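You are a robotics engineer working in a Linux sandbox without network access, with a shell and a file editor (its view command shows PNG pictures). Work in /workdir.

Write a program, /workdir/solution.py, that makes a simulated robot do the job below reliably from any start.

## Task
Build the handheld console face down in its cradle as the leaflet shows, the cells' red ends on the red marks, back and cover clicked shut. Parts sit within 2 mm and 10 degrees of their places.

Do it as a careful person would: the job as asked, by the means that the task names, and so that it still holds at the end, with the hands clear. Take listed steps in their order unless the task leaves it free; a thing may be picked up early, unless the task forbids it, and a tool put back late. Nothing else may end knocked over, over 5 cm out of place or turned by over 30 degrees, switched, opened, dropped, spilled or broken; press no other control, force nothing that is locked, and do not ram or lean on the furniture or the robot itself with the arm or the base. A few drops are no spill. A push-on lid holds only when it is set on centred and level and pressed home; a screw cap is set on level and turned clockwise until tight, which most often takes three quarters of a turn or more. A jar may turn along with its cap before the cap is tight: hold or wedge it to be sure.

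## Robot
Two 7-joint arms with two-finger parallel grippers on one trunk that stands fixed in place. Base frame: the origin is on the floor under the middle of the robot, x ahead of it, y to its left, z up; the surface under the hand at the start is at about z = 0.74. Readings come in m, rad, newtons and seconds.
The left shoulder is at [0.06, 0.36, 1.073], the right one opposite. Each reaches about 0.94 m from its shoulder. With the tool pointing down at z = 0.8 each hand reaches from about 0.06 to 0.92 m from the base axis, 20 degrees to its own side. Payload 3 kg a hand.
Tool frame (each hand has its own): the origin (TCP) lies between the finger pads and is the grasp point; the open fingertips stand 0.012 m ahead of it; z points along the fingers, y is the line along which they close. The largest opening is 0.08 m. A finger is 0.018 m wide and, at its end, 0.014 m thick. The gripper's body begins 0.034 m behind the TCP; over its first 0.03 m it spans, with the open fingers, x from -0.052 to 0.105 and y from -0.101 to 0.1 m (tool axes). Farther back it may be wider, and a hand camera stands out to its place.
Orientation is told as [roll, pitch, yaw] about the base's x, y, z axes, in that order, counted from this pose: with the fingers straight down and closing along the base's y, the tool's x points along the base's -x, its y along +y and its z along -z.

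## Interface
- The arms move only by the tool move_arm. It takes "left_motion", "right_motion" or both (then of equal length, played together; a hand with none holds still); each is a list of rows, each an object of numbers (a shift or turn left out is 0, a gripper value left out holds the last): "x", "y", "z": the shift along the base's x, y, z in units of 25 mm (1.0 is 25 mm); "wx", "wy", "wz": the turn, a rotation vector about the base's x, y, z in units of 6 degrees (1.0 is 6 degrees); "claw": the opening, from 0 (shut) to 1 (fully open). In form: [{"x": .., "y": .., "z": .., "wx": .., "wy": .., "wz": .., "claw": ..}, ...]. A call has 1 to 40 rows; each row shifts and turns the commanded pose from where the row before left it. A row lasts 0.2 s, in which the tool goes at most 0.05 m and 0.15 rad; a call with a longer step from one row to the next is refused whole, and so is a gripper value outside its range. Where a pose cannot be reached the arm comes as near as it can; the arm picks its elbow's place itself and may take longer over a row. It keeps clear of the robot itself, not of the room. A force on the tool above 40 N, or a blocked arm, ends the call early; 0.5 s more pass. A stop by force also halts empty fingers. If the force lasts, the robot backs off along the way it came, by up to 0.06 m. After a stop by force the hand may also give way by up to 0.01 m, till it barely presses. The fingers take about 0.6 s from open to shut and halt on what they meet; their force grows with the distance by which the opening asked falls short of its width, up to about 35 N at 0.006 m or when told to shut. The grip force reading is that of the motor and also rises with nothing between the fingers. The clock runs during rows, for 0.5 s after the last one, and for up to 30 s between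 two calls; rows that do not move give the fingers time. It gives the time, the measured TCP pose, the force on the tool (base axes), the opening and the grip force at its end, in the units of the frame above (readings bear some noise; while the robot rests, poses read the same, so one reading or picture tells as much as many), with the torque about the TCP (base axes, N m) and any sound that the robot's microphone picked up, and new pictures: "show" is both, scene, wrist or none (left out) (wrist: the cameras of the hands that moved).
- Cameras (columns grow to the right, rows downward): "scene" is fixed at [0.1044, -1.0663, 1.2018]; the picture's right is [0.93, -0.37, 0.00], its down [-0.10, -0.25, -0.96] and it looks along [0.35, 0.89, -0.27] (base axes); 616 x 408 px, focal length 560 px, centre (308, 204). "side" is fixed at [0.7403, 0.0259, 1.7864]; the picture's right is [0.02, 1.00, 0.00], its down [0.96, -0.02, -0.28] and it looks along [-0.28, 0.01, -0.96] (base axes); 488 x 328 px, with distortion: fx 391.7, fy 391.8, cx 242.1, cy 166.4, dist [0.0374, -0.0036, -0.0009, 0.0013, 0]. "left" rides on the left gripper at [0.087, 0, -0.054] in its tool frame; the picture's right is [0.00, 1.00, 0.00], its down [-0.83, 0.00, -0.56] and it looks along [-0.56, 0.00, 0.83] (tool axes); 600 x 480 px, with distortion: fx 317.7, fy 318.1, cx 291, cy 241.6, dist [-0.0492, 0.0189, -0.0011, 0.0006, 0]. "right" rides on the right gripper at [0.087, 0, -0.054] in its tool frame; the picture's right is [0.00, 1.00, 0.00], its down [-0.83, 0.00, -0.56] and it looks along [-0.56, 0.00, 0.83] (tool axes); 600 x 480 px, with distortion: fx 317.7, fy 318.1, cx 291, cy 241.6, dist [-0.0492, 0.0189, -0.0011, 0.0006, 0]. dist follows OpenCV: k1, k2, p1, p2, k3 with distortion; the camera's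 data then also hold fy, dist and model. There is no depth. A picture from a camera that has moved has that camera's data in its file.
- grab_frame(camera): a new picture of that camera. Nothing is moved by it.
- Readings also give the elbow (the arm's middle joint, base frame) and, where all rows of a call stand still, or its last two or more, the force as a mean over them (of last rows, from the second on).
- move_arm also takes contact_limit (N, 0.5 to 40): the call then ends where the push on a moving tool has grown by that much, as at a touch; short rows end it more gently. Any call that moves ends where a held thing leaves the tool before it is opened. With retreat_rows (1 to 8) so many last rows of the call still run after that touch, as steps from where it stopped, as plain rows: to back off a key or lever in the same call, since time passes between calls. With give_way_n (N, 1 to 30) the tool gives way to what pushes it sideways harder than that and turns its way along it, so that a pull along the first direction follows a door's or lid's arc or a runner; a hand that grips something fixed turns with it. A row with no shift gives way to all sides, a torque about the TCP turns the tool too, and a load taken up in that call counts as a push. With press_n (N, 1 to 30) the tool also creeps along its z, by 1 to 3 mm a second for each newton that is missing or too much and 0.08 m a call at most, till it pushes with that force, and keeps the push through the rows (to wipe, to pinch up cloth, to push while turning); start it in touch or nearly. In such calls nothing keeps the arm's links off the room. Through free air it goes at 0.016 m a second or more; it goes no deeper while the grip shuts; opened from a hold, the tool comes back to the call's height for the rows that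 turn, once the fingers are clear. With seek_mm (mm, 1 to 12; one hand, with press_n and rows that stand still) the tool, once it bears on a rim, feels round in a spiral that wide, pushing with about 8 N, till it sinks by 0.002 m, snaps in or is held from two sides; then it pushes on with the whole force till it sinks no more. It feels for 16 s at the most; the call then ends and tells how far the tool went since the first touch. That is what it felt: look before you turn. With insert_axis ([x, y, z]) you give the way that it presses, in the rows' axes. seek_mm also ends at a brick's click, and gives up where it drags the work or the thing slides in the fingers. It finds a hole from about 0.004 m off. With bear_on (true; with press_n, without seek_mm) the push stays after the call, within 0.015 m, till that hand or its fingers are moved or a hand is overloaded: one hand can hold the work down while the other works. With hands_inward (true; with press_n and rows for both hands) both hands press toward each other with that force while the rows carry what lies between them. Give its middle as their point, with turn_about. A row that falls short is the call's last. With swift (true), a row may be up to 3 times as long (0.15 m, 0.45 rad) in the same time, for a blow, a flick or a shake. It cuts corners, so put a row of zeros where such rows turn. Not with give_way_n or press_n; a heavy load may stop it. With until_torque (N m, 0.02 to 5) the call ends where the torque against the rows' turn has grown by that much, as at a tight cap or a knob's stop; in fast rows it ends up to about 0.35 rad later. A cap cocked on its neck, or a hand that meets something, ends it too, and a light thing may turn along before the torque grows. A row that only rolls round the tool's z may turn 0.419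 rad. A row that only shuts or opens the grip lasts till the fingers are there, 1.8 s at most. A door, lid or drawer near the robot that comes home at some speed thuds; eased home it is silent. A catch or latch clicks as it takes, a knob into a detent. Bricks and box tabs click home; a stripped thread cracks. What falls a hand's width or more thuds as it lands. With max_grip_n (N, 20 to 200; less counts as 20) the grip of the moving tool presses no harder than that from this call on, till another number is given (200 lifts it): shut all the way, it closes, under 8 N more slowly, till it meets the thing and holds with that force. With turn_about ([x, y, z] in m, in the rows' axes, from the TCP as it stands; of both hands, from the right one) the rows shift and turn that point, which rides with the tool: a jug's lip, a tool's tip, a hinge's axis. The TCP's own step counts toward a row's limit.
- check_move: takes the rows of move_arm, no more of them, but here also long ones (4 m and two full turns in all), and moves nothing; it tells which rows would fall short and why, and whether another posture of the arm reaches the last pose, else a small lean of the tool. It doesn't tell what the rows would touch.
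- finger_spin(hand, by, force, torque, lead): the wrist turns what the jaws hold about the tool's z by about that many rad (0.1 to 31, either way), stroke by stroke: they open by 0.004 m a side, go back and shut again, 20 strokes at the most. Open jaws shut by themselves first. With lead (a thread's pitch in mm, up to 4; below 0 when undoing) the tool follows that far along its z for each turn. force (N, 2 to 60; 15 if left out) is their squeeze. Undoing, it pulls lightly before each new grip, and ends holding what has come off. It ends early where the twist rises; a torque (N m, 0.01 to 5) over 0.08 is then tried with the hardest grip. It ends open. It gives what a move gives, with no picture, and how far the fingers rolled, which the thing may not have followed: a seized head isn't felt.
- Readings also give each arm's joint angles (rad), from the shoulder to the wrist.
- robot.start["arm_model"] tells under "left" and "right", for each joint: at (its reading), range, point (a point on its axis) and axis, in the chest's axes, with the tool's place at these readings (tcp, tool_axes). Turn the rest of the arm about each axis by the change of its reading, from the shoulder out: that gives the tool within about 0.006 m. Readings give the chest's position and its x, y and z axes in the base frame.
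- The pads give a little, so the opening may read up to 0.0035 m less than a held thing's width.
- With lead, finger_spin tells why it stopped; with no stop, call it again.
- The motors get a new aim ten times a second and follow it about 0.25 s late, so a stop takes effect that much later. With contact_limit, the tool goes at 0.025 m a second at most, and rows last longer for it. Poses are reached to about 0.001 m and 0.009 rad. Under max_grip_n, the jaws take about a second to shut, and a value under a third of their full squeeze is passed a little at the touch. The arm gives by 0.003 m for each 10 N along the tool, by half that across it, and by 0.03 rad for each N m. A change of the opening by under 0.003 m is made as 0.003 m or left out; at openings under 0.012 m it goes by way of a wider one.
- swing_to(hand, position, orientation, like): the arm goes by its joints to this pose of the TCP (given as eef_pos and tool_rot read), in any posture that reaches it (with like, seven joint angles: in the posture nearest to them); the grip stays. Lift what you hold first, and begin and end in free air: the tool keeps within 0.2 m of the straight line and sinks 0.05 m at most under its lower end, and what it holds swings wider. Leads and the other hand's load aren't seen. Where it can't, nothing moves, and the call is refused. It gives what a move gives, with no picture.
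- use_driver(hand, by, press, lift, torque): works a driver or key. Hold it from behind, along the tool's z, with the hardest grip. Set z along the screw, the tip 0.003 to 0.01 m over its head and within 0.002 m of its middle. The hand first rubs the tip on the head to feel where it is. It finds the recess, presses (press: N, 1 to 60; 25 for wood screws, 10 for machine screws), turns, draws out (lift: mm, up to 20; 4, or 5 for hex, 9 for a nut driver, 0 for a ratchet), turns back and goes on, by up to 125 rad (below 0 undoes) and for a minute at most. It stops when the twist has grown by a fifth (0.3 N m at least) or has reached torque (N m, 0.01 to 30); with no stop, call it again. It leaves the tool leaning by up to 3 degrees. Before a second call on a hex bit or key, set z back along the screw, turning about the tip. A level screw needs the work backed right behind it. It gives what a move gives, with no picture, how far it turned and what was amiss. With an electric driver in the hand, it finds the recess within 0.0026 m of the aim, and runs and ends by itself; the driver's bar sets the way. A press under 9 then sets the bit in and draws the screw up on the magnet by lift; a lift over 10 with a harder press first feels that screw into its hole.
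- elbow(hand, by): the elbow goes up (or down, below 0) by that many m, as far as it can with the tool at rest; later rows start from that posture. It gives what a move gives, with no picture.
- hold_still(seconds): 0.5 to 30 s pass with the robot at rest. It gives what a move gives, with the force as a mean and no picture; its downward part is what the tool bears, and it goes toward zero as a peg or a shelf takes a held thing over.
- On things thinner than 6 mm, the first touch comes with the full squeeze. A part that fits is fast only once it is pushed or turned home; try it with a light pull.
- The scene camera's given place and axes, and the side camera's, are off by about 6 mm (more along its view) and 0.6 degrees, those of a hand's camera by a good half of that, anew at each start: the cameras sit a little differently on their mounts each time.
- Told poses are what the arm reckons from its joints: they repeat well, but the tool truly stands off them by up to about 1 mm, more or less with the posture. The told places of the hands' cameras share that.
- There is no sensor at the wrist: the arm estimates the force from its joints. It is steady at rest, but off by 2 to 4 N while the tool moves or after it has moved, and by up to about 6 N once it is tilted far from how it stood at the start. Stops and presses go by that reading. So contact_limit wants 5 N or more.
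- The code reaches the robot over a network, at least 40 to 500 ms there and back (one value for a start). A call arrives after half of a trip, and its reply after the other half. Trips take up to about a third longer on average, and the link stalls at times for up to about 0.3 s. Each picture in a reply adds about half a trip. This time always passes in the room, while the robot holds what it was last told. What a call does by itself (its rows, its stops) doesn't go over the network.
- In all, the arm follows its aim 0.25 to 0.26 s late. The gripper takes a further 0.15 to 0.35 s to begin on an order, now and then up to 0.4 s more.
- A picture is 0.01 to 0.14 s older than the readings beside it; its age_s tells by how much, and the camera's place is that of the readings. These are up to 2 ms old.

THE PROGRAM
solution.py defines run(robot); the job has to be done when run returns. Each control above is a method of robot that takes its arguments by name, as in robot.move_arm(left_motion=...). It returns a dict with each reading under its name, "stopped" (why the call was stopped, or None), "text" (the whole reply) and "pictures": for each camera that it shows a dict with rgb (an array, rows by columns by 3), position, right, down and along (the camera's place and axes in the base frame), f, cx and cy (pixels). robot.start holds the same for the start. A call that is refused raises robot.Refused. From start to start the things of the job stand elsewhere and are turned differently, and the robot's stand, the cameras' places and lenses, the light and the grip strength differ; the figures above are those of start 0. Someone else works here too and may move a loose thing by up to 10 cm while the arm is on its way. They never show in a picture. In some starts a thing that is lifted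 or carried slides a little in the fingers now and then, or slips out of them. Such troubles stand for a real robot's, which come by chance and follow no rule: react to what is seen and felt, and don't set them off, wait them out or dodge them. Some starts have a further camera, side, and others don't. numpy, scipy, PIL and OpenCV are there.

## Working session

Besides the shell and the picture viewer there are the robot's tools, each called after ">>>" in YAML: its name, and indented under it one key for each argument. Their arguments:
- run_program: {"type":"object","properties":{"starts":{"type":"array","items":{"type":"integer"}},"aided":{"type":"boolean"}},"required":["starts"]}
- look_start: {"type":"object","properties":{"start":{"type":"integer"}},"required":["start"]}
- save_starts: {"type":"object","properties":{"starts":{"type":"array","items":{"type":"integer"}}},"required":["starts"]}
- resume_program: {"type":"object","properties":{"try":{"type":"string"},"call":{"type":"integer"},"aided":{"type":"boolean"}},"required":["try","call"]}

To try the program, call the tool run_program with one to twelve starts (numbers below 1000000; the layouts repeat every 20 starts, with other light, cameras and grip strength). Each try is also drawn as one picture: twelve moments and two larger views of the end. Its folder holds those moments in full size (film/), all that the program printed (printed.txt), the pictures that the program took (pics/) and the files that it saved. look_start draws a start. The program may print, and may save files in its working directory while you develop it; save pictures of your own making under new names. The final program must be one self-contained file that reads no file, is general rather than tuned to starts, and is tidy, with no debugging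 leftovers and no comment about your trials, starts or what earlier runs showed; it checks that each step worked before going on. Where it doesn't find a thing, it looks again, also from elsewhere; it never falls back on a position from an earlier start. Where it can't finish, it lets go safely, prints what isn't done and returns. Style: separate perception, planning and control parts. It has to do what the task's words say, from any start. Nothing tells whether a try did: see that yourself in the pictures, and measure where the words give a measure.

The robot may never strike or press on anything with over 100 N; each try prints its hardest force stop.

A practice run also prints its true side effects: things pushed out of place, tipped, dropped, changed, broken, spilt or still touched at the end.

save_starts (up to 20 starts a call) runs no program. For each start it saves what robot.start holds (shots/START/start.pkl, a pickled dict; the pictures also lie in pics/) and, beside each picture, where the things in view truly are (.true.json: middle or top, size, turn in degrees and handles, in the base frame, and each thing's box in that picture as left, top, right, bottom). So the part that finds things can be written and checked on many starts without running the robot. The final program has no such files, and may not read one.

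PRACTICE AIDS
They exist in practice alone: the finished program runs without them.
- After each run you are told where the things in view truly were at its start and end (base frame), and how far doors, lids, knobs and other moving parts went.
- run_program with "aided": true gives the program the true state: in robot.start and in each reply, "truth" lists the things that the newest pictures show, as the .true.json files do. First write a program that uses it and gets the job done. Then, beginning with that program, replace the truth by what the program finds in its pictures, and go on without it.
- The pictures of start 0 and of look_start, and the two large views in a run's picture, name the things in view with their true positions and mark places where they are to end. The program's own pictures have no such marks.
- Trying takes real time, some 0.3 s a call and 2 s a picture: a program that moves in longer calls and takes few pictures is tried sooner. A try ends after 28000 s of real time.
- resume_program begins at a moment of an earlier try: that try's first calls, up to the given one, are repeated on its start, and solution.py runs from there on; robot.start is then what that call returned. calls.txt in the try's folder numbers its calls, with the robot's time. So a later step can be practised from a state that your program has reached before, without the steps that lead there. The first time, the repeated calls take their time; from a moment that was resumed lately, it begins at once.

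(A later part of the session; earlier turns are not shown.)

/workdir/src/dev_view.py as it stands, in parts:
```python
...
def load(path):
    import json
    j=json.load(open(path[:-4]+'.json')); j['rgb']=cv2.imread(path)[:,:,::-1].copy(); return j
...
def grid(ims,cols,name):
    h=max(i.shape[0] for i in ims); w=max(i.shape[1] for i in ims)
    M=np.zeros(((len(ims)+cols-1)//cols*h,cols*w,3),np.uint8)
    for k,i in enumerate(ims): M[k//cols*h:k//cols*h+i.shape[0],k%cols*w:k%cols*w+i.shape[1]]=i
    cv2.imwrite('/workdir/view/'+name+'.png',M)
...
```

```bash
cd /workdir && cat src/b_models.py src/dev_view.py tools/ex_head.py tools/starts.py tools/mont.py && cat solution.py | head -150
```

```text
from a_geom import *
SIDES = (-1, 1)


def front_shell_solids():
    solids = [box(40, 80, (0, 2.5)), box((-12, 28), 29, (0, 2.5), 'print'),
              box((-40, -37.5), 80, (0, 13.5)), box((37.5, 40), 40.5, (0, 13.5)),
              box((-12, 20), (-70, -38), (0, 6)), box((-10.5, 19.5), (38, 70), (0, 6)), box((-33, -21), 17, (0, 6)),
              box((-7.9, 15.9), (-58.4, -49.6), (-1, 6), 'hole'), box((-0.4, 8.4), (-65.9, -42.1), (-1, 6), 'hole'),
              disc(-2, 46, 5.3, (-1, 6), 'hole'), disc(11, 62, 5.3, (-1, 6), 'hole'),
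              disc(-24.5, 55, 11.5, (0, 6)), disc(-24.5, 55, 9.4, (2.5, 6), 'hole')]
    for s in SIDES:
        solids += [box(40, (77.5 * s, 80 * s), (0, 13.5)), box((37.5, 40), (67.5 * s, 80 * s), (0, 13.5)),
                   box((-29.9, -24.1), (3.1 * s, 12.9 * s), (-1, 6), 'hole'), disc(25.6, 70 * s, 2.55, (0, 13.5)),
                   box((-12, 28), (31.4 * s, 33.3 * s), (0, 6)), box((-16.4, -14.4), (20 * s, 30 * s), (0, 6)),
                   box((30.4, 32.5), (20 * s, 30 * s), (0, 6)), box((31.3, 33.5), (44 * s, 64 * s), (0, 8)),
                   box((34.3, 36.9), (20 * s, 34 * s), (0, 16.8)), box((-36.9, -34.3), (20 * s, 34 * s), (0, 16.8)),
                   box(8, (74.3 * s, 76.9 * s), (0, 16.8))]
    for y in (30, -60):
        solids += [disc(-25, y, 4, (0, 13.5)), disc(-25, y, 2, (0, 19))]
    for x, y in ((-6.5, 64), (15.5, 44), (-8.5, -41.5), (16.5, -66.5)):
        solids += [disc(x, y, 2.7, (0, 8.2)), disc(x, y, 1.5, (0, 12))]
    return solids
from a_geom import *
class View:
    def __init__(self, picture, mount=np.eye(4)):
        self.rgb = np.asarray(picture['rgb'])
        axes = np.array([picture['right'], picture['down'], picture['along']]).T
        self.told = frame(1000 * np.array(picture['position']), Rotation.from_matrix(axes).as_matrix())
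        self.pose = self.told @ mount
        self.focal = np.array([picture['f'], picture.get('fy', picture['f'])])
        self.centre = np.array([picture['cx'], picture['cy']])
        self.dist = np.array(picture.get('dist', np.zeros(5)), float)
        self.smooth = cv2.GaussianBlur(self.rgb.astype(np.float32), (0, 0), 0.7)
    @property
    def eye(self): return self.pose[:3, 3]
    def project(self, points):
        p = (points - self.eye) @ self.pose[:3, :3]
        x, y = np.clip(p[..., :2] / np.maximum(p[..., 2:], 1.0), -2, 2).T
        k1, k2, p1, p2, k3 = self.dist
        r = x * x + y * y
        return np.stack([x * k + 2 * p1 * x * y + p2 * (r + 2 * x * x), y * k + 2 * p2 * x * y + p1 * (r + 2 * y * y)]).T * self.focal + self.centre
    def rays(self, pixels):
        flat = (np.atleast_2d(pixels) - self.centre) / self.focal
        flat = cv2.undistortPoints(flat[:, None], np.eye(3), self.dist)[:, 0]
        return unit(np.c_[flat, np.ones(len(flat))] @ self.pose[:3, :3].T)
    def on_level(self, pixels, z):
        rays = self.rays(pixels)
        return self.eye + rays * ((z - self.eye[2]) / rays[:, 2:])
    def shows(self, pixels, margin=3):
        return ((pixels > margin) & (pixels < np.array(self.rgb.shape[1::-1]) - 1 - margin)).all(-1)
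def match(view, points, tangents, reach):
    """returns index, offset px, strength, gradient (world, px/mm)"""
    uv = view.project(points)
    d = view.project(points + 0.1 * tangents) - uv
    ok = view.shows(uv, reach + 2)
    n = unit(np.c_[-d[:, 1], d[:, 0]] + 1e-12)
    s = np.arange(-reach - 1, reach + 1.01, 0.5)
    grid = (uv[:, None] + s[:, None] * n[:, None]).astype(np.float32)
    t = np.c_[n[:, 1], -n[:, 0]].astype(np.float32)[:, None]
    prof = sum(cv2.remap(view.smooth, grid + k * t, None, cv2.INTER_CUBIC) for k in (-1, 0, 1)) / 3
    g = np.linalg.norm(prof[:, 2:] - prof[:, :-2], axis=2)
    s = s[2:-2]
    mid = g[:, 1:-1]
    peak = (mid >= g[:, :-2]) & (mid > g[:, 2:])
    score = peak * np.sqrt(mid) * np.exp(-0.5 * (s / (0.6 * reach)) ** 2)
    k = score.argmax(1); i = np.arange(len(k))
    a, b, c = g[i, k], g[i, k + 1], g[i, k + 2]
    off = s[k] + 0.25 * (a - c) / np.minimum(a - 2 * b + c, -1e-6)
    ok &= score[i, k] > 0
    G = np.stack([((view.project(points + 0.05 * e) - uv) * n).sum(1) / 0.05 for e in np.eye(3)], 1)
    return ok, np.where(ok, off, 0), b * ok, G
def load(path):
    import json
    j=json.load(open(path[:-4]+'.json')); j['rgb']=cv2.imread(path)[:,:,::-1].copy(); return j
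def weights(off,st,reach):
    return st**2/(st**2+8**2)/(1+(off/(0.25*reach))**2)**2
def calibrate(views,shape,pose,mount,reaches=(10,10,8,6,6,4,4,3,2,2,2),slop=0.3):
    n=len(views); offs=np.zeros((n,6))
    for reach in reaches:
        H=np.zeros((12+6*n,)*2); b=np.zeros(12+6*n); res=[]
        for k,v in enumerate(views):
            v.pose=nudged(v.told@mount,offs[k])
            p,t=shape.seen_edges(carry(inverse(pose),v.eye)); p=carry(pose,p); t=t@pose[:3,:3].T
            ok,off,st,G=match(v,p,t,reach); w=weights(off,st,reach)*0.3
            Jc=-np.c_[G,np.cross(p-v.eye,G)]; R=v.pose[:3,:3]
            J=np.zeros((len(p),12+6*n)); J[:,:6]=np.c_[G,np.cross(p-pose[:3,3],G)]; J[:,6:9]=Jc[:,:3]@R; J[:,9:12]=Jc[:,3:]@R; J[:,12+6*k:18+6*k]=Jc
            H+=J.T@(J*w[:,None]); b+=J.T@(w*off); res.append(np.sqrt((w*off**2).sum()/w.sum()))
        pr=np.tile(1/np.array([slop]*3+[slop/400]*3)**2,n); H[12:,12:]+=np.diag(pr); b[12:]-=pr*offs.ravel()
        H[:12,:12]+=np.diag(1/np.array([30]*3+[.01,.01,1]+[5]*3+[.01]*3)**2)
        x=np.linalg.solve(H,b); pose=nudged(pose,x[:6]); mount=mount@nudged(np.eye(4),x[6:12]); offs+=x[12:].reshape(n,6)
    for k,v in enumerate(views): v.pose=nudged(v.told@mount,offs[k])
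    return pose,mount,offs,np.array(res)
def draw(view,items,P=None,half=None,size=400,gamma=0.65):
    if P is None: k=size/600; M=np.array([[k,0,0],[0,k,0.]]); sh=(size,int(size*.8))
    else:
        P=np.array(P,float); uv=view.project(P); d=(P-view.eye)@view.pose[:3,2]; k=size/(2*half*view.focal[0]/d); M=np.array([[k,0,size/2-k*uv[0]],[0,k,size/2-k*uv[1]]]); sh=(size,size)
    im=cv2.warpAffine(view.rgb[:,:,::-1].copy(),M,sh,flags=cv2.INTER_CUBIC); im=np.clip(255*(im/230.)**gamma,0,255).astype(np.uint8)
    for shape,pose in items:
        p,t=shape.seen_edges(carry(inverse(pose),view.eye)); q=view.project(carry(pose,p))@M[:,:2].T+M[:,2]
        for u in q: cv2.circle(im,tuple(int(round(a*8)) for a in u),5,(255,0,255),-1,cv2.LINE_AA,3)
    return im
def grid(ims,cols,name):
    h=max(i.shape[0] for i in ims); w=max(i.shape[1] for i in ims)
    M=np.zeros(((len(ims)+cols-1)//cols*h,cols*w,3),np.uint8)
    for k,i in enumerate(ims): M[k//cols*h:k//cols*h+i.shape[0],k%cols*w:k%cols*w+i.shape[1]]=i
    cv2.imwrite('/workdir/view/'+name+'.png',M)
def tri(obs):
    A=np.zeros((3,3));b=np.zeros(3)
    for c,uv in obs:
        r=c.rays(np.array(uv,float))[0]; M=np.eye(3)-np.outer(r,r); A+=M; b+=M@c.eye
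    return np.linalg.solve(A,b)
def metrology(views,poses,make,par,reaches=(4,3,3,2,2),fixed=(),prior=1.0):
    """fit the numbers in dict par of make(par)->solids"""
    keys=[k for k in par if k not in fixed]; par=dict(par); p0=dict(par)
    for reach in reaches:
        sol=make(par); sh=Shape(sol,0.8)
        alts=[make({**par,k:par[k]+0.01}) for k in keys]
        H=np.zeros((len(keys),)*2); b=np.zeros(len(keys))
        for v,pose in zip(views,poses):
            p,t=sh.seen_edges(carry(inverse(pose),v.eye))
            D=np.array([abs(s.distance(p)) for s in sol])
            # owner: the solid on whose edge the point lies
            E=[]
            for s in sol:
                l=carry(inverse(s.pose),p)
                if s.is_round: e=abs(np.hypot(l[:,0],l[:,1])-s.half[0])+np.maximum(abs(l[:,2])-s.half[2],0)
                else: e=np.sort(abs(abs(l)-s.half),1)[:,1]+np.maximum(abs(l)-s.half,0).sum(1)
                E.append(e)
            own=np.argmin(E,0)
            ok,off,st,G=match(v,carry(pose,p),t@pose[:3,:3].T,reach); w=weights(off,st,reach); G=G@pose[:3,:3]
            J=np.zeros((len(p),len(keys)))
            for i,s in enumerate(sol):
                m=own==i
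                if not m.any(): continue
                l=carry(inverse(s.pose),p[m])/s.half
                for j,a in enumerate(alts):
                    if np.allclose(a[i].half,s.half,atol=1e-5,rtol=0) and np.allclose(a[i].pose,s.pose,atol=1e-5,rtol=0): continue
                    J[m,j]=((carry(a[i].pose,l*a[i].half)-p[m])*G[m]).sum(1)/0.01
            H+=J.T@(J*w[:,None]); b+=J.T@(w*off)
        H+=np.eye(len(keys))*prior*5
        x=np.linalg.solve(H,b)
        for k,d in zip(keys,x): par[k]+=d
    sd=np.sqrt(np.diag(np.linalg.inv(H)))
    return par,dict(zip(keys,sd))
def show(par,sd): print('  '.join(f"{k}={v:.2f}"+('?' if sd.get(k,0)>0.15 else '') for k,v in par.items()))
def fit(views,shape,pose,reaches=(8,6,4,3,2,2),sd=(5,5,5,.3,.3,.3)):
    p0=pose; W=1/np.array(sd,float)**2
    for reach in reaches:
        H=np.diag(W); b=W*twist_between(pose,p0)
        for v in views:
            p,t=shape.seen_edges(carry(inverse(pose),v.eye)); p=carry(pose,p); t=t@pose[:3,:3].T
            ok,off,st,G=match(v,p,t,reach); w=weights(off,st,reach)
            J=np.c_[G,np.cross(p-pose[:3,3],G)]; H+=J.T@(J*w[:,None]); b+=J.T@(w*off)
        pose=nudged(pose,np.linalg.solve(H,b))
    return pose
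import numpy as np, pickle
from scipy.spatial.transform import Rotation as Rot
R0=np.diag([-1.,1,-1])
CAM=np.array([0.087,0,-0.054]); AX=np.array([-0.5624,0,0.8269])
def pose(r,h): return np.array(r[h+'_eef_pos']), Rot.from_euler('xyz',r[h+'_tool_rot']).as_matrix()@R0
def RR(pitch=0,yaw=0,roll=0): return Rot.from_euler('xyz',np.radians([roll,pitch,yaw])).as_matrix()@R0
class X:
    def __init__(s,robot): s.robot=robot; s.r=robot.start
    def rep(s,h,tag=''):
        r=s.r
        print(tag,'t',r['t'],r[h+'_eef_pos'],r[h+'_tool_rot'],'F',r.get(h+'_mean force',r[h+'_force']),'w',r[h+'_gripper_width'],r[h+'_gripper_force'],r['stopped'],[l for l in r['text'].split('\n') if not any(l.startswith(p) for p in('left','right','chest','t:'))])
    def go(s,h,p,R,claw=None,show='none',step=0.03,rest=2,**k):
        p0,Rc=pose(s.r,h)
        d=np.array(p)-p0; w=Rot.from_matrix(R@Rc.T).as_rotvec()
        n=int(max(np.linalg.norm(d)/step,np.linalg.norm(w)/0.12))+1
        row=dict(zip('xyz',d/n/0.025)); row.update(zip(('wx','wy','wz'),np.degrees(w)/n/6))
        row={a:float(b) for a,b in row.items()}
        if claw is not None: row['claw']=claw
        s.r=s.robot.move_arm(**{h+'_motion':[row]*n+[{}]*rest},show=show,**k)
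        s.rep(h,str(np.round(p,4)))
        return s.r
    def grip(s,h,w,show='none',**k):
        s.r=s.robot.move_arm(**{h+'_motion':[{'claw':w/0.08},{},{},{}]},show=show,**k); s.rep(h,'grip %.4f'%w); return s.r
    def look(s,h,t,dist,R,**k):
        c=np.array(t)-dist*R@AX
        return s.go(h,c-R@CAM,R,show='wrist',**k)
    def truth(s,name):
        t=s.robot.start['truth']; t=t['things'] if isinstance(t,dict) else t
        return [x for x in t if x['name']==name]
import json,glob,pickle,sys
import numpy as np
for s in range(20):
    th={}
    cams=[]
    for f in glob.glob(f'shots/{s}/pics/*.true.json'):
        cams.append(f.split('_')[-1].split('.')[0])
        for t in json.load(open(f))['things']:
            th[(t['name'],tuple(t.get('centre',t.get('top',[]))))]=t
    d=pickle.load(open(f'shots/{s}/start.pkl','rb'))
    cb=[t for t in th.values() if t['name']=='circuit board'][0]
    o=np.array(cb['centre'][:2])+[0.045,-0.23]
    print('---',s,len(cams),'shell',o.round(3),cb['yaw'])
    out=[]
    for k in sorted(th):
        t=th[k]
        if t['name'] in('circuit board','rubber pad','screen module','penlight cell','handheld project board') and t.get('yaw')==-90: continue
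        if 'size' not in t: out.append(str(t)); continue
        c=np.array(t['centre']); 
        out.append(f"{t['name'][:8]} {(c[0]-o[0])*1000:.0f},{(c[1]-o[1])*1000:.0f},{c[2]*1000:.0f} y{t['yaw']:.0f}"+(f" T{t['tilt']}" if t['tilt'] else ''))
    print('  '+' | '.join(out))
import sys,cv2,numpy as np
# mont.py out cols scale rot files...   file may have :x0,y0,x1,y1
out,cols,scale,rot=sys.argv[1],int(sys.argv[2]),float(sys.argv[3]),int(sys.argv[4])
ims=[]
for f in sys.argv[5:]:
    c=None
    if ':' in f: f,c=f.split(':'); c=[int(v) for v in c.split(',')]
    im=cv2.imread(f)
    if c: im=im[c[1]:c[3],c[0]:c[2]]
    if rot: im=im[::-1,::-1]
    im=cv2.resize(im,None,fx=scale,fy=scale,interpolation=cv2.INTER_CUBIC)
    cv2.putText(im,f.split('/')[-1][:-4],(3,12),0,0.4,(0,0,255),1)
    ims.append(im)
h=max(i.shape[0] for i in ims); w=max(i.shape[1] for i in ims)
rows=(len(ims)+cols-1)//cols
M=np.zeros((rows*h,cols*w,3),np.uint8)
for k,i in enumerate(ims): M[k//cols*h:k//cols*h+i.shape[0],k%cols*w:k%cols*w+i.shape[1]]=i
cv2.imwrite('/workdir/view/'+out+'.png',M)
import numpy as np, pickle
from scipy.spatial.transform import Rotation as Rot
R0=np.diag([-1.,1,-1])
CAM=np.array([0.087,0,-0.054]); AX=np.array([-0.5624,0,0.8269])
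def pose(r,h): return np.array(r[h+'_eef_pos']), Rot.from_euler('xyz',r[h+'_tool_rot']).as_matrix()@R0
def RR(pitch=0,yaw=0,roll=0): return Rot.from_euler('xyz',np.radians([roll,pitch,yaw])).as_matrix()@R0
class X:
    def __init__(s,robot): s.robot=robot; s.r=robot.start
    def rep(s,h,tag=''):
        r=s.r
        print(tag,'t',r['t'],r[h+'_eef_pos'],r[h+'_tool_rot'],'F',r.get(h+'_mean force',r[h+'_force']),'w',r[h+'_gripper_width'],r[h+'_gripper_force'],r['stopped'],[l for l in r['text'].split('\n') if not any(l.startswith(p) for p in('left','right','chest','t:'))])
    def go(s,h,p,R,claw=None,show='none',step=0.03,rest=2,**k):
        p0,Rc=pose(s.r,h)
        d=np.array(p)-p0; w=Rot.from_matrix(R@Rc.T).as_rotvec()
        n=int(max(np.linalg.norm(d)/step,np.linalg.norm(w)/0.12))+1
        row=dict(zip('xyz',d/n/0.025)); row.update(zip(('wx','wy','wz'),np.degrees(w)/n/6))
        row={a:float(b) for a,b in row.items()}
        if claw is not None: row['claw']=claw
        s.r=s.robot.move_arm(**{h+'_motion':[row]*n+[{}]*rest},show=show,**k)
        s.rep(h,str(np.round(p,4)))
        return s.r
    def grip(s,h,w,show='none',**k):
        s.r=s.robot.move_arm(**{h+'_motion':[{'claw':w/0.08},{},{},{}]},show=show,**k); s.rep(h,'grip %.4f'%w); return s.r
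    def look(s,h,t,dist,R,**k):
        c=np.array(t)-dist*R@AX
        return s.go(h,c-R@CAM,R,show='wrist',**k)
    def truth(s,name):
        t=s.robot.start['truth']; t=t['things'] if isinstance(t,dict) else t
        return [x for x in t if x['name']==name]
def run(robot):
    st={h:pose(robot.start,h) for h in('left','right')}; out=[]
    def mv(h,pts,R=R0,tag=None,rest=1,**k):
        rows=[]; p0,Rc=st[h]
        for p,n in pts:
            d=np.array(p)/1000-p0; w=Rot.from_matrix(R@Rc.T).as_rotvec()
            n=max(n,int(max(np.linalg.norm(d)/0.04,np.linalg.norm(w)/0.12))+1)
            rows+=[{a:float(b) for a,b in zip(('x','y','z','wx','wy','wz'),np.r_[d/n/0.025,np.degrees(w)/n/6])}]*n
            p0,Rc=np.array(p)/1000,R
        st[h]=(p0,Rc)
        r=getattr(robot,'move_arm')(**{h+'_motion':rows+[{}]*rest},**k)
        p,Rm=pose(r,h); e=(p-p0)*1000; w=Rot.from_matrix(Rm@Rc.T).as_rotvec()*1000
        if tag: print(tag,e.round(1),w.round(0),r[h+'_joint angles'],r[h+'_elbow'])
        return e
    A=np.array
    for h,P in(('right',A([470,-150,800.])),('left',A([740,100,800.]))):
        mv(h,[(P+[0,0,60],1)],tag='arrive')
        for i in range(4): mv(h,[(P+[0,0,20],2),(P,4)],tag='A')
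        for dx in(0.2,0.4,0.6,0.8,1.0,1.2): mv(h,[(P+[dx,0,20],2),(P+[dx,0,0],4)],tag=f'Bx{dx}')
        for dx in(0.2,0.4,0.6,0.8,1.0,1.2): mv(h,[(P+[0,dx,20],2),(P+[0,dx,0],4)],tag=f'By{dx}')
        for dx in(0,0.3,0.6,0.9): mv(h,[(P+[5,dx+5,5],1),(P+[0,dx,0],1)],tag=f'Cy{dx}')
        for i in range(8): mv(h,[(P+[0,0,-0.5*i],1)],tag='dn')
        for i in range(8): mv(h,[(P+[0,0.3*i,-3.5],1)],tag='y')
        mv(h,[(P+[0,0,150],1)])
        if h=='right': mv(h,[([470,-400,950],1)])
```

View /workdir/start0/pics/000_side.png

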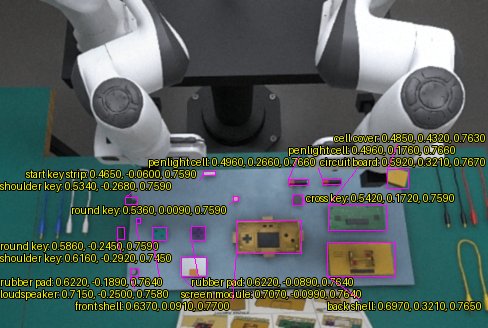

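View /workdir/start0/pics/000_left.png

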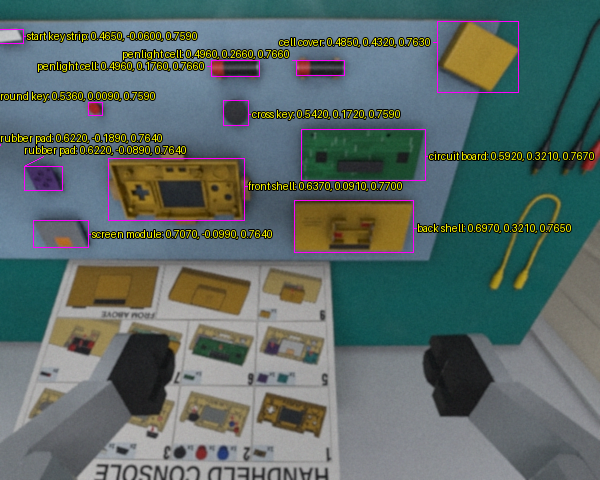

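```bash
cd /workdir && python3 tools/starts.py; cat shots/0/pics/000_side.true.json | head -c 3500; ls view
```

```text
--- 0 4 shell [0.637 0.091] -90.0
  back she 60,230,765 y-90 | cell cov -152,341,763 y68 | cross ke -95,81,759 y98 | front sh 0,0,770 y-90 | loudspea 78,-341,758 y-80 | round ke -101,-82,759 y164 | round ke -51,-336,759 y-174 | shoulder -103,-359,759 y-109 | shoulder -21,-383,745 y-167 | start ke -172,-151,759 y94
--- 1 4 shell [ 0.687 -0.059] -90.0
  back she 92,291,765 y13 | cell cov -170,333,763 y-117 | cross ke -175,-337,759 y-167 | loudspea 144,-299,744 y104 T180 | round ke -116,-333,759 y82 | round ke -71,19,759 y13 | shoulder -117,-245,759 y51 | shoulder -88,-45,759 y80 | start ke -80,-90,759 y141
--- 2 4 shell [0.737 0.141] -90.0
  back she 88,313,765 y81 | cell cov -176,283,763 y63 | cross ke -61,-383,745 y-102 | loudspea 122,-235,758 y-139 | round ke -197,-192,745 y-125 | round ke -155,36,759 y89 | shoulder -98,-329,759 y-50 | shoulder -90,-34,759 y-154 | start ke -177,-326,759 y-1
--- 3 4 shell [0.587 0.041] -90.0
  back she 76,328,765 y95 | cell cov -181,344,757 y56 T24 | cross ke -76,-8,759 y-160 | loudspea 116,-300,758 y7 | {'name': 'patch lead', 'centre': [0.455, -0.456, 0.743], 'corners': [[0.398, -0.44, 0.742], [0.396, -0.473, 0.742], [0.527, -0.477, 0.746], [0.527, -0.435, 0.746]], 'top_z': 0.746} | phono pl -39,-476,746 y-90 T90 | round ke -45,-108,759 y14 | shoulder -196,-207,753 y-171 T33 | shoulder -132,-374,745 y0 | start ke -195,-326,744 y85 T74
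--- 4 4 shell [ 0.637 -0.009] -90.0
  back she 60,230,765 y-90 | cell cov -49,365,761 y166 T27 | cross ke -175,-27,759 y87 | front sh 0,0,770 y-90 | loudspea 60,-346,758 y104 | round ke -138,-135,759 y165 | round ke -93,-130,759 y67 | shoulder -113,-235,759 y94 | shoulder -67,-388,745 y148 | start ke -33,-132,759 y162
--- 5 4 shell [ 0.587 -0.009] -90.0
  back she 60,230,765 y-90 | cell cov -167,357,761 y-29 T19 | cross ke -183,-88,759 y-27 | front sh -0,0,770 y-90 | loudspea 103,-102,758 y-167 | round ke -163,-159,759 y-1 | round ke -86,6,759 y59 | shoulder -120,-88,759 y93 | shoulder -79,124,759 y-2 | start ke -120,-380,745 y116
--- 6 4 shell [0.587 0.091] -90.0
  back she 60,230,765 y-90 | cell cov -102,359,763 y-138 | cross ke -182,-146,759 y115 | front sh -0,0,770 y-90 | loudspea 149,-330,748 y-104 T113 | round ke -137,23,759 y-173 | round ke -112,98,759 y-98 | shoulder -111,-380,745 y-178 T180 | shoulder -110,-277,759 y-123 | start ke -77,-65,759 y131
--- 7 4 shell [ 0.687 -0.009] -90.0
  back she 88,317,765 y-7 | cell cov -172,260,763 y-148 | cross ke -98,26,759 y103 | front sh 0,0,770 y-90 | loudspea 78,21,758 y-77 | round ke -173,-63,759 y-157 | round ke -90,98,759 y-21 | shoulder -174,-323,759 y41 | shoulder -85,-115,759 y9 | start ke -139,-375,744 y-168 T74
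--- 8 4 shell [0.637 0.041] -90.0
  back she 69,321,765 y104 | cell cov -58,369,759 y-7 T26 | cross ke -194,-114,751 y-87 T51 | front sh 0,-0,770 y-90 | loudspea 83,-337,758 y81 | round ke -109,-61,759 y158 | round ke -72,91,759 y-105 | shoulder -209,96,745 y-82 T180 | shoulder -52,-221,759 y-172 | start ke -157,-372,744 y-41 T74
--- 9 4 shell [0.587 0.091] -90.0
  back she 60,230,765 y-90 | cell cov -137,257,763 y136 | cross ke -180,-54,759 y176 | loudspea 103,-327,758 y96 | phono pl -39,-476,746 y-90 T90 | round ke -182,111,759 y-35 | round ke -136,-123,759 y-23 | shoulder -192,-336,754 y168 T52 | shoulder -122,-44,759 y-137 | start ke -70,-249,759 y-104
--- 10 4 shell [0.587 0.091] -90.0
  back she 60,230,765 y-90 | cell cov -149,303,763 y83 | cross ke -112,-348,759 y-127 | front sh -0,0,770 y-90 | loudspea 120,-370,744 y-9 | round ke -170,-53,759 y170 | round ke -97,-53,759 y-70 | shoulder -193,-155,744 y89 T90 | shoulder -29,-388,745 y-3 | start ke -71,-119,759 y-124
--- 11 4 shell [ 0.737 -0.059] -90.0
  back she 88,292,765 y158 | cell cov -197,265,759 y115 T19 | cross ke -160,-95,759 y-109 | loudspea 36,-125,758 y-65 | {'name': 'patch lead', 'centre': [0.605, -0.556, 0.743], 'corners': [[0.548, -0.54, 0.742], [0.547, -0.573, 0.742], [0.677, -0.577, 0.746], [0.677, -0.535, 0.746]], 'top_z': 0.746} | round ke -172,-38,759 y14 | round ke -87,-92,759 y29 | shoulder -172,93,759 y-104 | shoulder -73,-262,759 y37 | start ke -190,-284,744 y-90 T74
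--- 12 4 shell [ 0.687 -0.009] -90.0
  back she 68,229,765 y-90 | cell cov -199,172,759 y161 T17 | cross ke -199,0,745 y-169 | front sh 0,0,770 y-90 | loudspea 31,-386,744 y-20 | round ke -111,-137,759 y144 | round ke -86,-356,759 y101 | shoulder -208,-351,744 y94 T90 | shoulder -123,-325,759 y-173 | start ke -100,-58,759 y-133
--- 13 4 shell [0.737 0.091] -90.0
  back she 48,223,765 y-88 | cell cov -86,342,763 y-169 | cross ke -203,-1,745 y85 | loudspea 62,-349,758 y-166 | phono pl -38,-476,746 y-90 T90 | round ke -142,-158,759 y59 | round ke -67,-326,759 y112 | shoulder -198,-258,745 y71 | shoulder -81,-29,759 y80 | start ke -182,-151,759 y-42
--- 14 4 shell [0.587 0.041] -90.0
  back she 49,295,765 y-97 | cell cov -192,247,761 y152 T19 | cross ke -96,91,759 y118 | loudspea 104,-303,758 y-69 | phono pl -39,-476,746 y-90 T90 | round ke -176,-213,759 y-88 | round ke -153,-50,759 y-100 | shoulder -174,26,759 y27 | shoulder -107,-91,759 y93 | start ke -101,-375,744 y177 T74
--- 15 4 shell [ 0.537 -0.009] -90.0
  back she 60,230,765 y-90 | cell cov -140,359,763 y0 | cross ke 139,-280,745 y-17 | loudspea 29,-126,758 y91 | phono pl -39,-476,746 y-90 T90 | round ke -96,144,759 y-179 | round ke -40,136,759 y107 | shoulder -154,-46,759 y6 | shoulder -97,-376,744 y-52 T90 | start ke -92,2,759 y100
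--- 16 4 shell [0.737 0.041] -90.0
  back she 84,285,765 y-4 | cell cov -59,355,763 y35 | cross ke -166,-337,759 y-28 | loudspea 76,-370,744 y14 | {'name': 'patch lead', 'centre': [0.605, -0.456, 0.743], 'corners': [[0.548, -0.44, 0.742], [0.546, -0.473, 0.742], [0.677, -0.477, 0.746], [0.677, -0.435, 0.746]], 'top_z': 0.746} | round ke -184,-31,759 y123 | round ke -113,-232,759 y133 | shoulder -111,-97,759 y-82 | shoulder -78,-18,759 y-72 | start ke -74,-248,759 y-117
--- 17 4 shell [0.637 0.091] -90.0
  back she 60,230,765 y-90 | cell cov -164,274,763 y167 | cross ke -131,-119,759 y140 | front sh 0,0,770 y-90 | loudspea -14,-356,758 y52 | round ke -178,188,759 y55 | round ke -172,218,759 y-32 | shoulder -202,-366,744 y175 T90 | shoulder -125,33,759 y-46 | start ke -128,-301,759 y-57
--- 18 4 shell [0.637 0.091] -90.0
  back she 99,318,765 y58 | cell cov -194,357,756 y-126 T20 | cross ke -192,-282,752 y-2 T65 | front sh 0,0,770 y-90 | loudspea 13,-377,748 y171 T113 | round ke -171,-355,759 y93 | round ke -72,-218,759 y-167 | shoulder -199,-170,748 y173 T90 | shoulder -103,-350,759 y-33 | start ke -111,-313,759 y149
--- 19 4 shell [ 0.637 -0.059] -90.0
  back she 60,230,765 y-90 | cell cov -186,340,762 y138 T20 | cross ke -156,-133,759 y-146 | front sh 0,0,770 y-90 | loudspea -20,-115,758 y-154 | round ke -170,123,759 y150 | round ke -74,-107,759 y-40 | shoulder -125,-305,759 y88 | shoulder -58,-216,759 y-3 | start ke -69,0,759 y-118
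{"time_s": 0.0, "things": [{"name": "cross key", "centre": [0.542, 0.172, 0.759], "size": [0.028, 0.028, 0.01], "yaw": 98.0, "tilt": 0, "foot_top_z": [0.754, 0.764], "box": [292, 194, 302, 205]}, {"name": "round key", "centre": [0.536, 0.009, 0.759], "size": [0.013, 0.013, 0.01], "yaw": 164.0, "tilt": 0, "foot_top_z": [0.754, 0.764], "box": [233, 196, 238, 201]}, {"name": "round key", "centre": [0.586, -0.245, 0.759], "size": [0.013, 0.013, 0.01], "yaw": -174.0, "tilt": 0, "foot_top_z": [0.754, 0.764], "box": [136, 218, 140, 223]}, {"name": "start key strip", "centre": [0.465, -0.06, 0.759], "size": [0.032, 0.009, 0.01], "yaw": 94.0, "tilt": 0, "foot_top_z": [0.754, 0.764], "box": [203, 171, 215, 175]}, {"name": "shoulder key", "centre": [0.534, -0.268, 0.759], "size": [0.031, 0.009, 0.01], "yaw": -109.0, "tilt": 0, "foot_top_z": [0.754, 0.764], "box": [125, 197, 137, 204]}, {"name": "shoulder key", "centre": [0.616, -0.292, 0.745], "size": [0.031, 0.009, 0.01], "yaw": -167.0, "tilt": 0, "foot_top_z": [0.74, 0.75], "box": [117, 227, 124, 239]}, {"name": "rubber pad", "centre": [0.622, -0.089, 0.764], "size": [0.034, 0.033, 0.004], "yaw": -90.0, "tilt": 0, "foot_top_z": [0.762, 0.766], "box": [191, 226, 205, 240]}, {"name": "rubber pad", "centre": [0.622, -0.189, 0.764], "size": [0.034, 0.033, 0.004], "yaw": -90.0, "tilt": 0, "foot_top_z": [0.762, 0.766], "box": [152, 227, 166, 240]}, {"name": "screen module", "centre": [0.707, -0.099, 0.764], "size": [0.062, 0.044, 0.006], "yaw": -90.0, "tilt": 0, "foot_top_z": [0.761, 0.767], "box": [181, 257, 206, 276]}, {"name": "loudspeaker", "centre": [0.715, -0.25, 0.758], "size": [0.018, 0.018, 0.008], "yaw": -80.0, "tilt": 0, "foot_top_z": [0.754, 0.762], "box": [130, 268, 138, 276]}, {"name": "circuit board", "centre": [0.592, 0.321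, 0.767], "size": [0.144, 0.062, 0.009], "yaw": -90.0, "tilt": 0, "foot_top_z": [0.763, 0.772], "box": [328, 205, 386, 230]}, {"name": "back shell", "centre": [0.697, 0.321, 0.765], "size": [0.16, 0.08, 0.023], "yaw": -90.0, "tilt": 0, "foot_top_z": [0.754, 0.777], "box": [327, 242, 395, 276]}, {"name": "penlight cell", "centre": [0.496, 0.266, 0.766], "size": [0.05, 0.014, 0.014], "yaw": -90.0, "tilt": 6, "foot_top_z": [0.758, 0.774], "box": [322, 179, 341, 184]}, {"name": "penlight cell", "centre": [0.496, 0.176, 0.766], "size": [0.05, 0.014, 0.014], "yaw": -90.0, "tilt": 6, "foot_top_z": [0.758, 0.774], "box": [288, 179, 308, 185]}, {"name": "cell cover", "centre": [0.485, 0.432, 0.763], "size": [0.064, 0.044, 0.018], "yaw": 68.0, "tilt": 0, "foot_top_z": [0.754, 0.772], "box": [387, 169, 408, 188]}, {"name": "front shell", "centre": [0.637, 0.091, 0.77], "size": [0.16, 0.08, 0.02], "yaw": -90.0, "tilt": 0, "foot_top_z": [0.76, 0.78], "box": [236, 220, 301, 253]}]}a.png
b.png
st0.png
st12.png
st16.png
st4.png
st8.png
```

```bash
cd /workdir && ls runs/*/pics | head -150; python3 - <<'E'
import pickle
L=pickle.load(open('data/log10.pkl','rb'))
print([(i,)+tuple(e[:4]) for i,e in enumerate(L)])
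E
```

```text
runs/002_start0/pics:
000_left.json
000_left.png
000_right.json
000_right.png
000_scene.json
000_scene.png
000_side.json
000_side.png
002_left.json
002_left.png
003_left.json
003_left.png
005_left.json
005_left.png
006_left.json
006_left.png
007_left.json
007_left.png
009_left.json
009_left.png
010_left.json
010_left.png
011_left.json
011_left.png
013_left.json
013_left.png
014_left.json
014_left.png

runs/003_start10/pics:
000_left.json
000_left.png
000_right.json
000_right.png
000_scene.json
000_scene.png
000_side.json
000_side.png
003_left.json
003_left.png
005_left.json
005_left.png
006_left.json
006_left.png
007_left.json
007_left.png
009_left.json
009_left.png
010_left.json
010_left.png
011_left.json
011_left.png
013_left.json
013_left.png
015_left.json
015_left.png
017_left.json
017_left.png
018_left.json
018_left.png
019_left.json
019_left.png
021_left.json
021_left.png
022_left.json
022_left.png
023_left.json
023_left.png
024_left.json
024_left.png
027_left.json
027_left.png
029_left.json
029_left.png
032_left.json
032_left.png
033_left.json
033_left.png
038_left.json
038_left.png
039_left.json
039_left.png

runs/004_start10/pics:
000_left.json
000_left.png
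000_right.json
000_right.png
000_scene.json
000_scene.png
000_side.json
000_side.png
004_right.json
004_right.png
005_right.json
005_right.png
006_right.json
006_right.png
008_right.json
008_right.png
009_right.json
009_right.png
011_right.json
011_right.png
012_right.json
012_right.png
014_right.json
014_right.png
015_right.json
015_right.png
017_right.json
017_right.png
018_right.json
018_right.png
020_right.json
020_right.png
021_right.json
021_right.png
022_right.json
022_right.png
024_right.json
024_right.png
027_right.json
027_right.png
028_right.json
028_right.png
030_right.json
030_right.png
031_right.json
031_right.png
033_right.json
033_right.png
034_right.json
034_right.png
036_right.json
036_right.png
037_right.json
037_right.png
039_right.json
039_right.png
040_right.json
040_right.png
042_right.json
042_right.png
043_right.json
043_right.png
044_right.json
044_right.png
046_right.json
[(0, 'shell', 'right', 34, 0), (1, 'shell', 'right', 34, 0), (2, 'shell', 'right', 0, -60), (3, 'shell', 'right', 0, 0), (4, 'shell', 'right', 0, 90), (5, 'blue', 'right', 0, 0), (6, 'blue', 'right', -15, 0), (7, 'blue', 'right', -15, 90), (8, 'strip', 'right', 0, 0), (9, 'strip', 'right', -15, -34), (10, 'strip', 'right', -15, 56), (11, 'sh_side', 'right', 0, 0), (12, 'sh_side', 'right', -15, 0), (13, 'sh_side', 'right', -15, 90), (14, 'sh_side', 'right', -15, 170), (15, 'purple', 'right', 0, 0), (16, 'purple', 'right', -15, 0), (17, 'purple', 'right', -15, 90), (18, 'teal', 'right', 0, 0), (19, 'teal', 'right', -15, 0), (20, 'teal', 'right', -15, 90), (21, 'screen', 'right', 0, 0), (22, 'screen', 'right', -15, 0), (23, 'screen', 'right', -15, 90), (24, 'cross', 'right', 0, 0), (25, 'cross', 'right', -15, 8), (26, 'cross', 'right', -15, 53), (27, 'cross', 'right', -15, 98), (28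, 'sh_up', 'right', 0, 0), (29, 'sh_up', 'right', -15, -87), (30, 'sh_up', 'right', -15, -3), (31, 'sh_up', 'right', -15, 87), (32, 'speaker', 'right', 0, 0), (33, 'speaker', 'right', -15, 60), (34, 'speaker', 'right', -15, 90), (35, 'cell', 'left', 0, 0), (36, 'cell', 'left', -15, 0), (37, 'cell', 'left', -15, -90), (38, 'cell', 'left', -15, 80), (39, 'cover', 'left', 0, 0), (40, 'cover', 'left', -15, -7), (41, 'cover', 'left', -15, -97), (42, 'pcb', 'left', 0, 0), (43, 'pcb', 'left', -15, 0), (44, 'pcb', 'left', -15, -90), (45, 'back', 'left', 0, 0), (46, 'back', 'left', -15, 0), (47, 'back', 'left', -15, -90), (48, 'back', 'left', -15, 80), (49, 'hand', 'left', 90, 1), (50, 'hand', 'left', 0, 1), (51, 'hand', 'left', 0, 0), (52, 'hand', 'left', -90, 0), (53, 'hand', 'left', 45, 0.4)]
```

```bash
cd /workdir && python3 - <<'E'
import pickle,cv2,numpy as np,sys
sys.path.insert(0,'src')
from dev_view import *
L=pickle.load(open('data/log10.pkl','rb'))
ims=[]
for i in (6,9,13,16,19,22,26,29,30,33,36,37,40,43,46,47,3,2):
    im=np.asarray(L[i][4]['rgb'])[:,:,::-1]
    big=L[i][0] in('pcb','back','shell')
    h=200 if big else 110 if L[i][0] in('screen','cover','cell') else 70
    im=im[240-h:240+h,291-h:291+h]
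    im=cv2.resize(im,(300,300),interpolation=cv2.INTER_CUBIC)
    im=np.clip(255*(im/230.)**0.7,0,255).astype(np.uint8)
    cv2.putText(im,'%d %s'%(i,L[i][0]),(3,12),0,0.45,(0,0,255),1)
    ims.append(im)
grid(ims,6,'a')
E
python3 tools/mont.py b 2 1.5 1 runs/002_start0/pics/002_left.png runs/002_start0/pics/003_left.png runs/002_start0/pics/005_left.png runs/002_start0/pics/006_left.png
```

```text
(no output)
```

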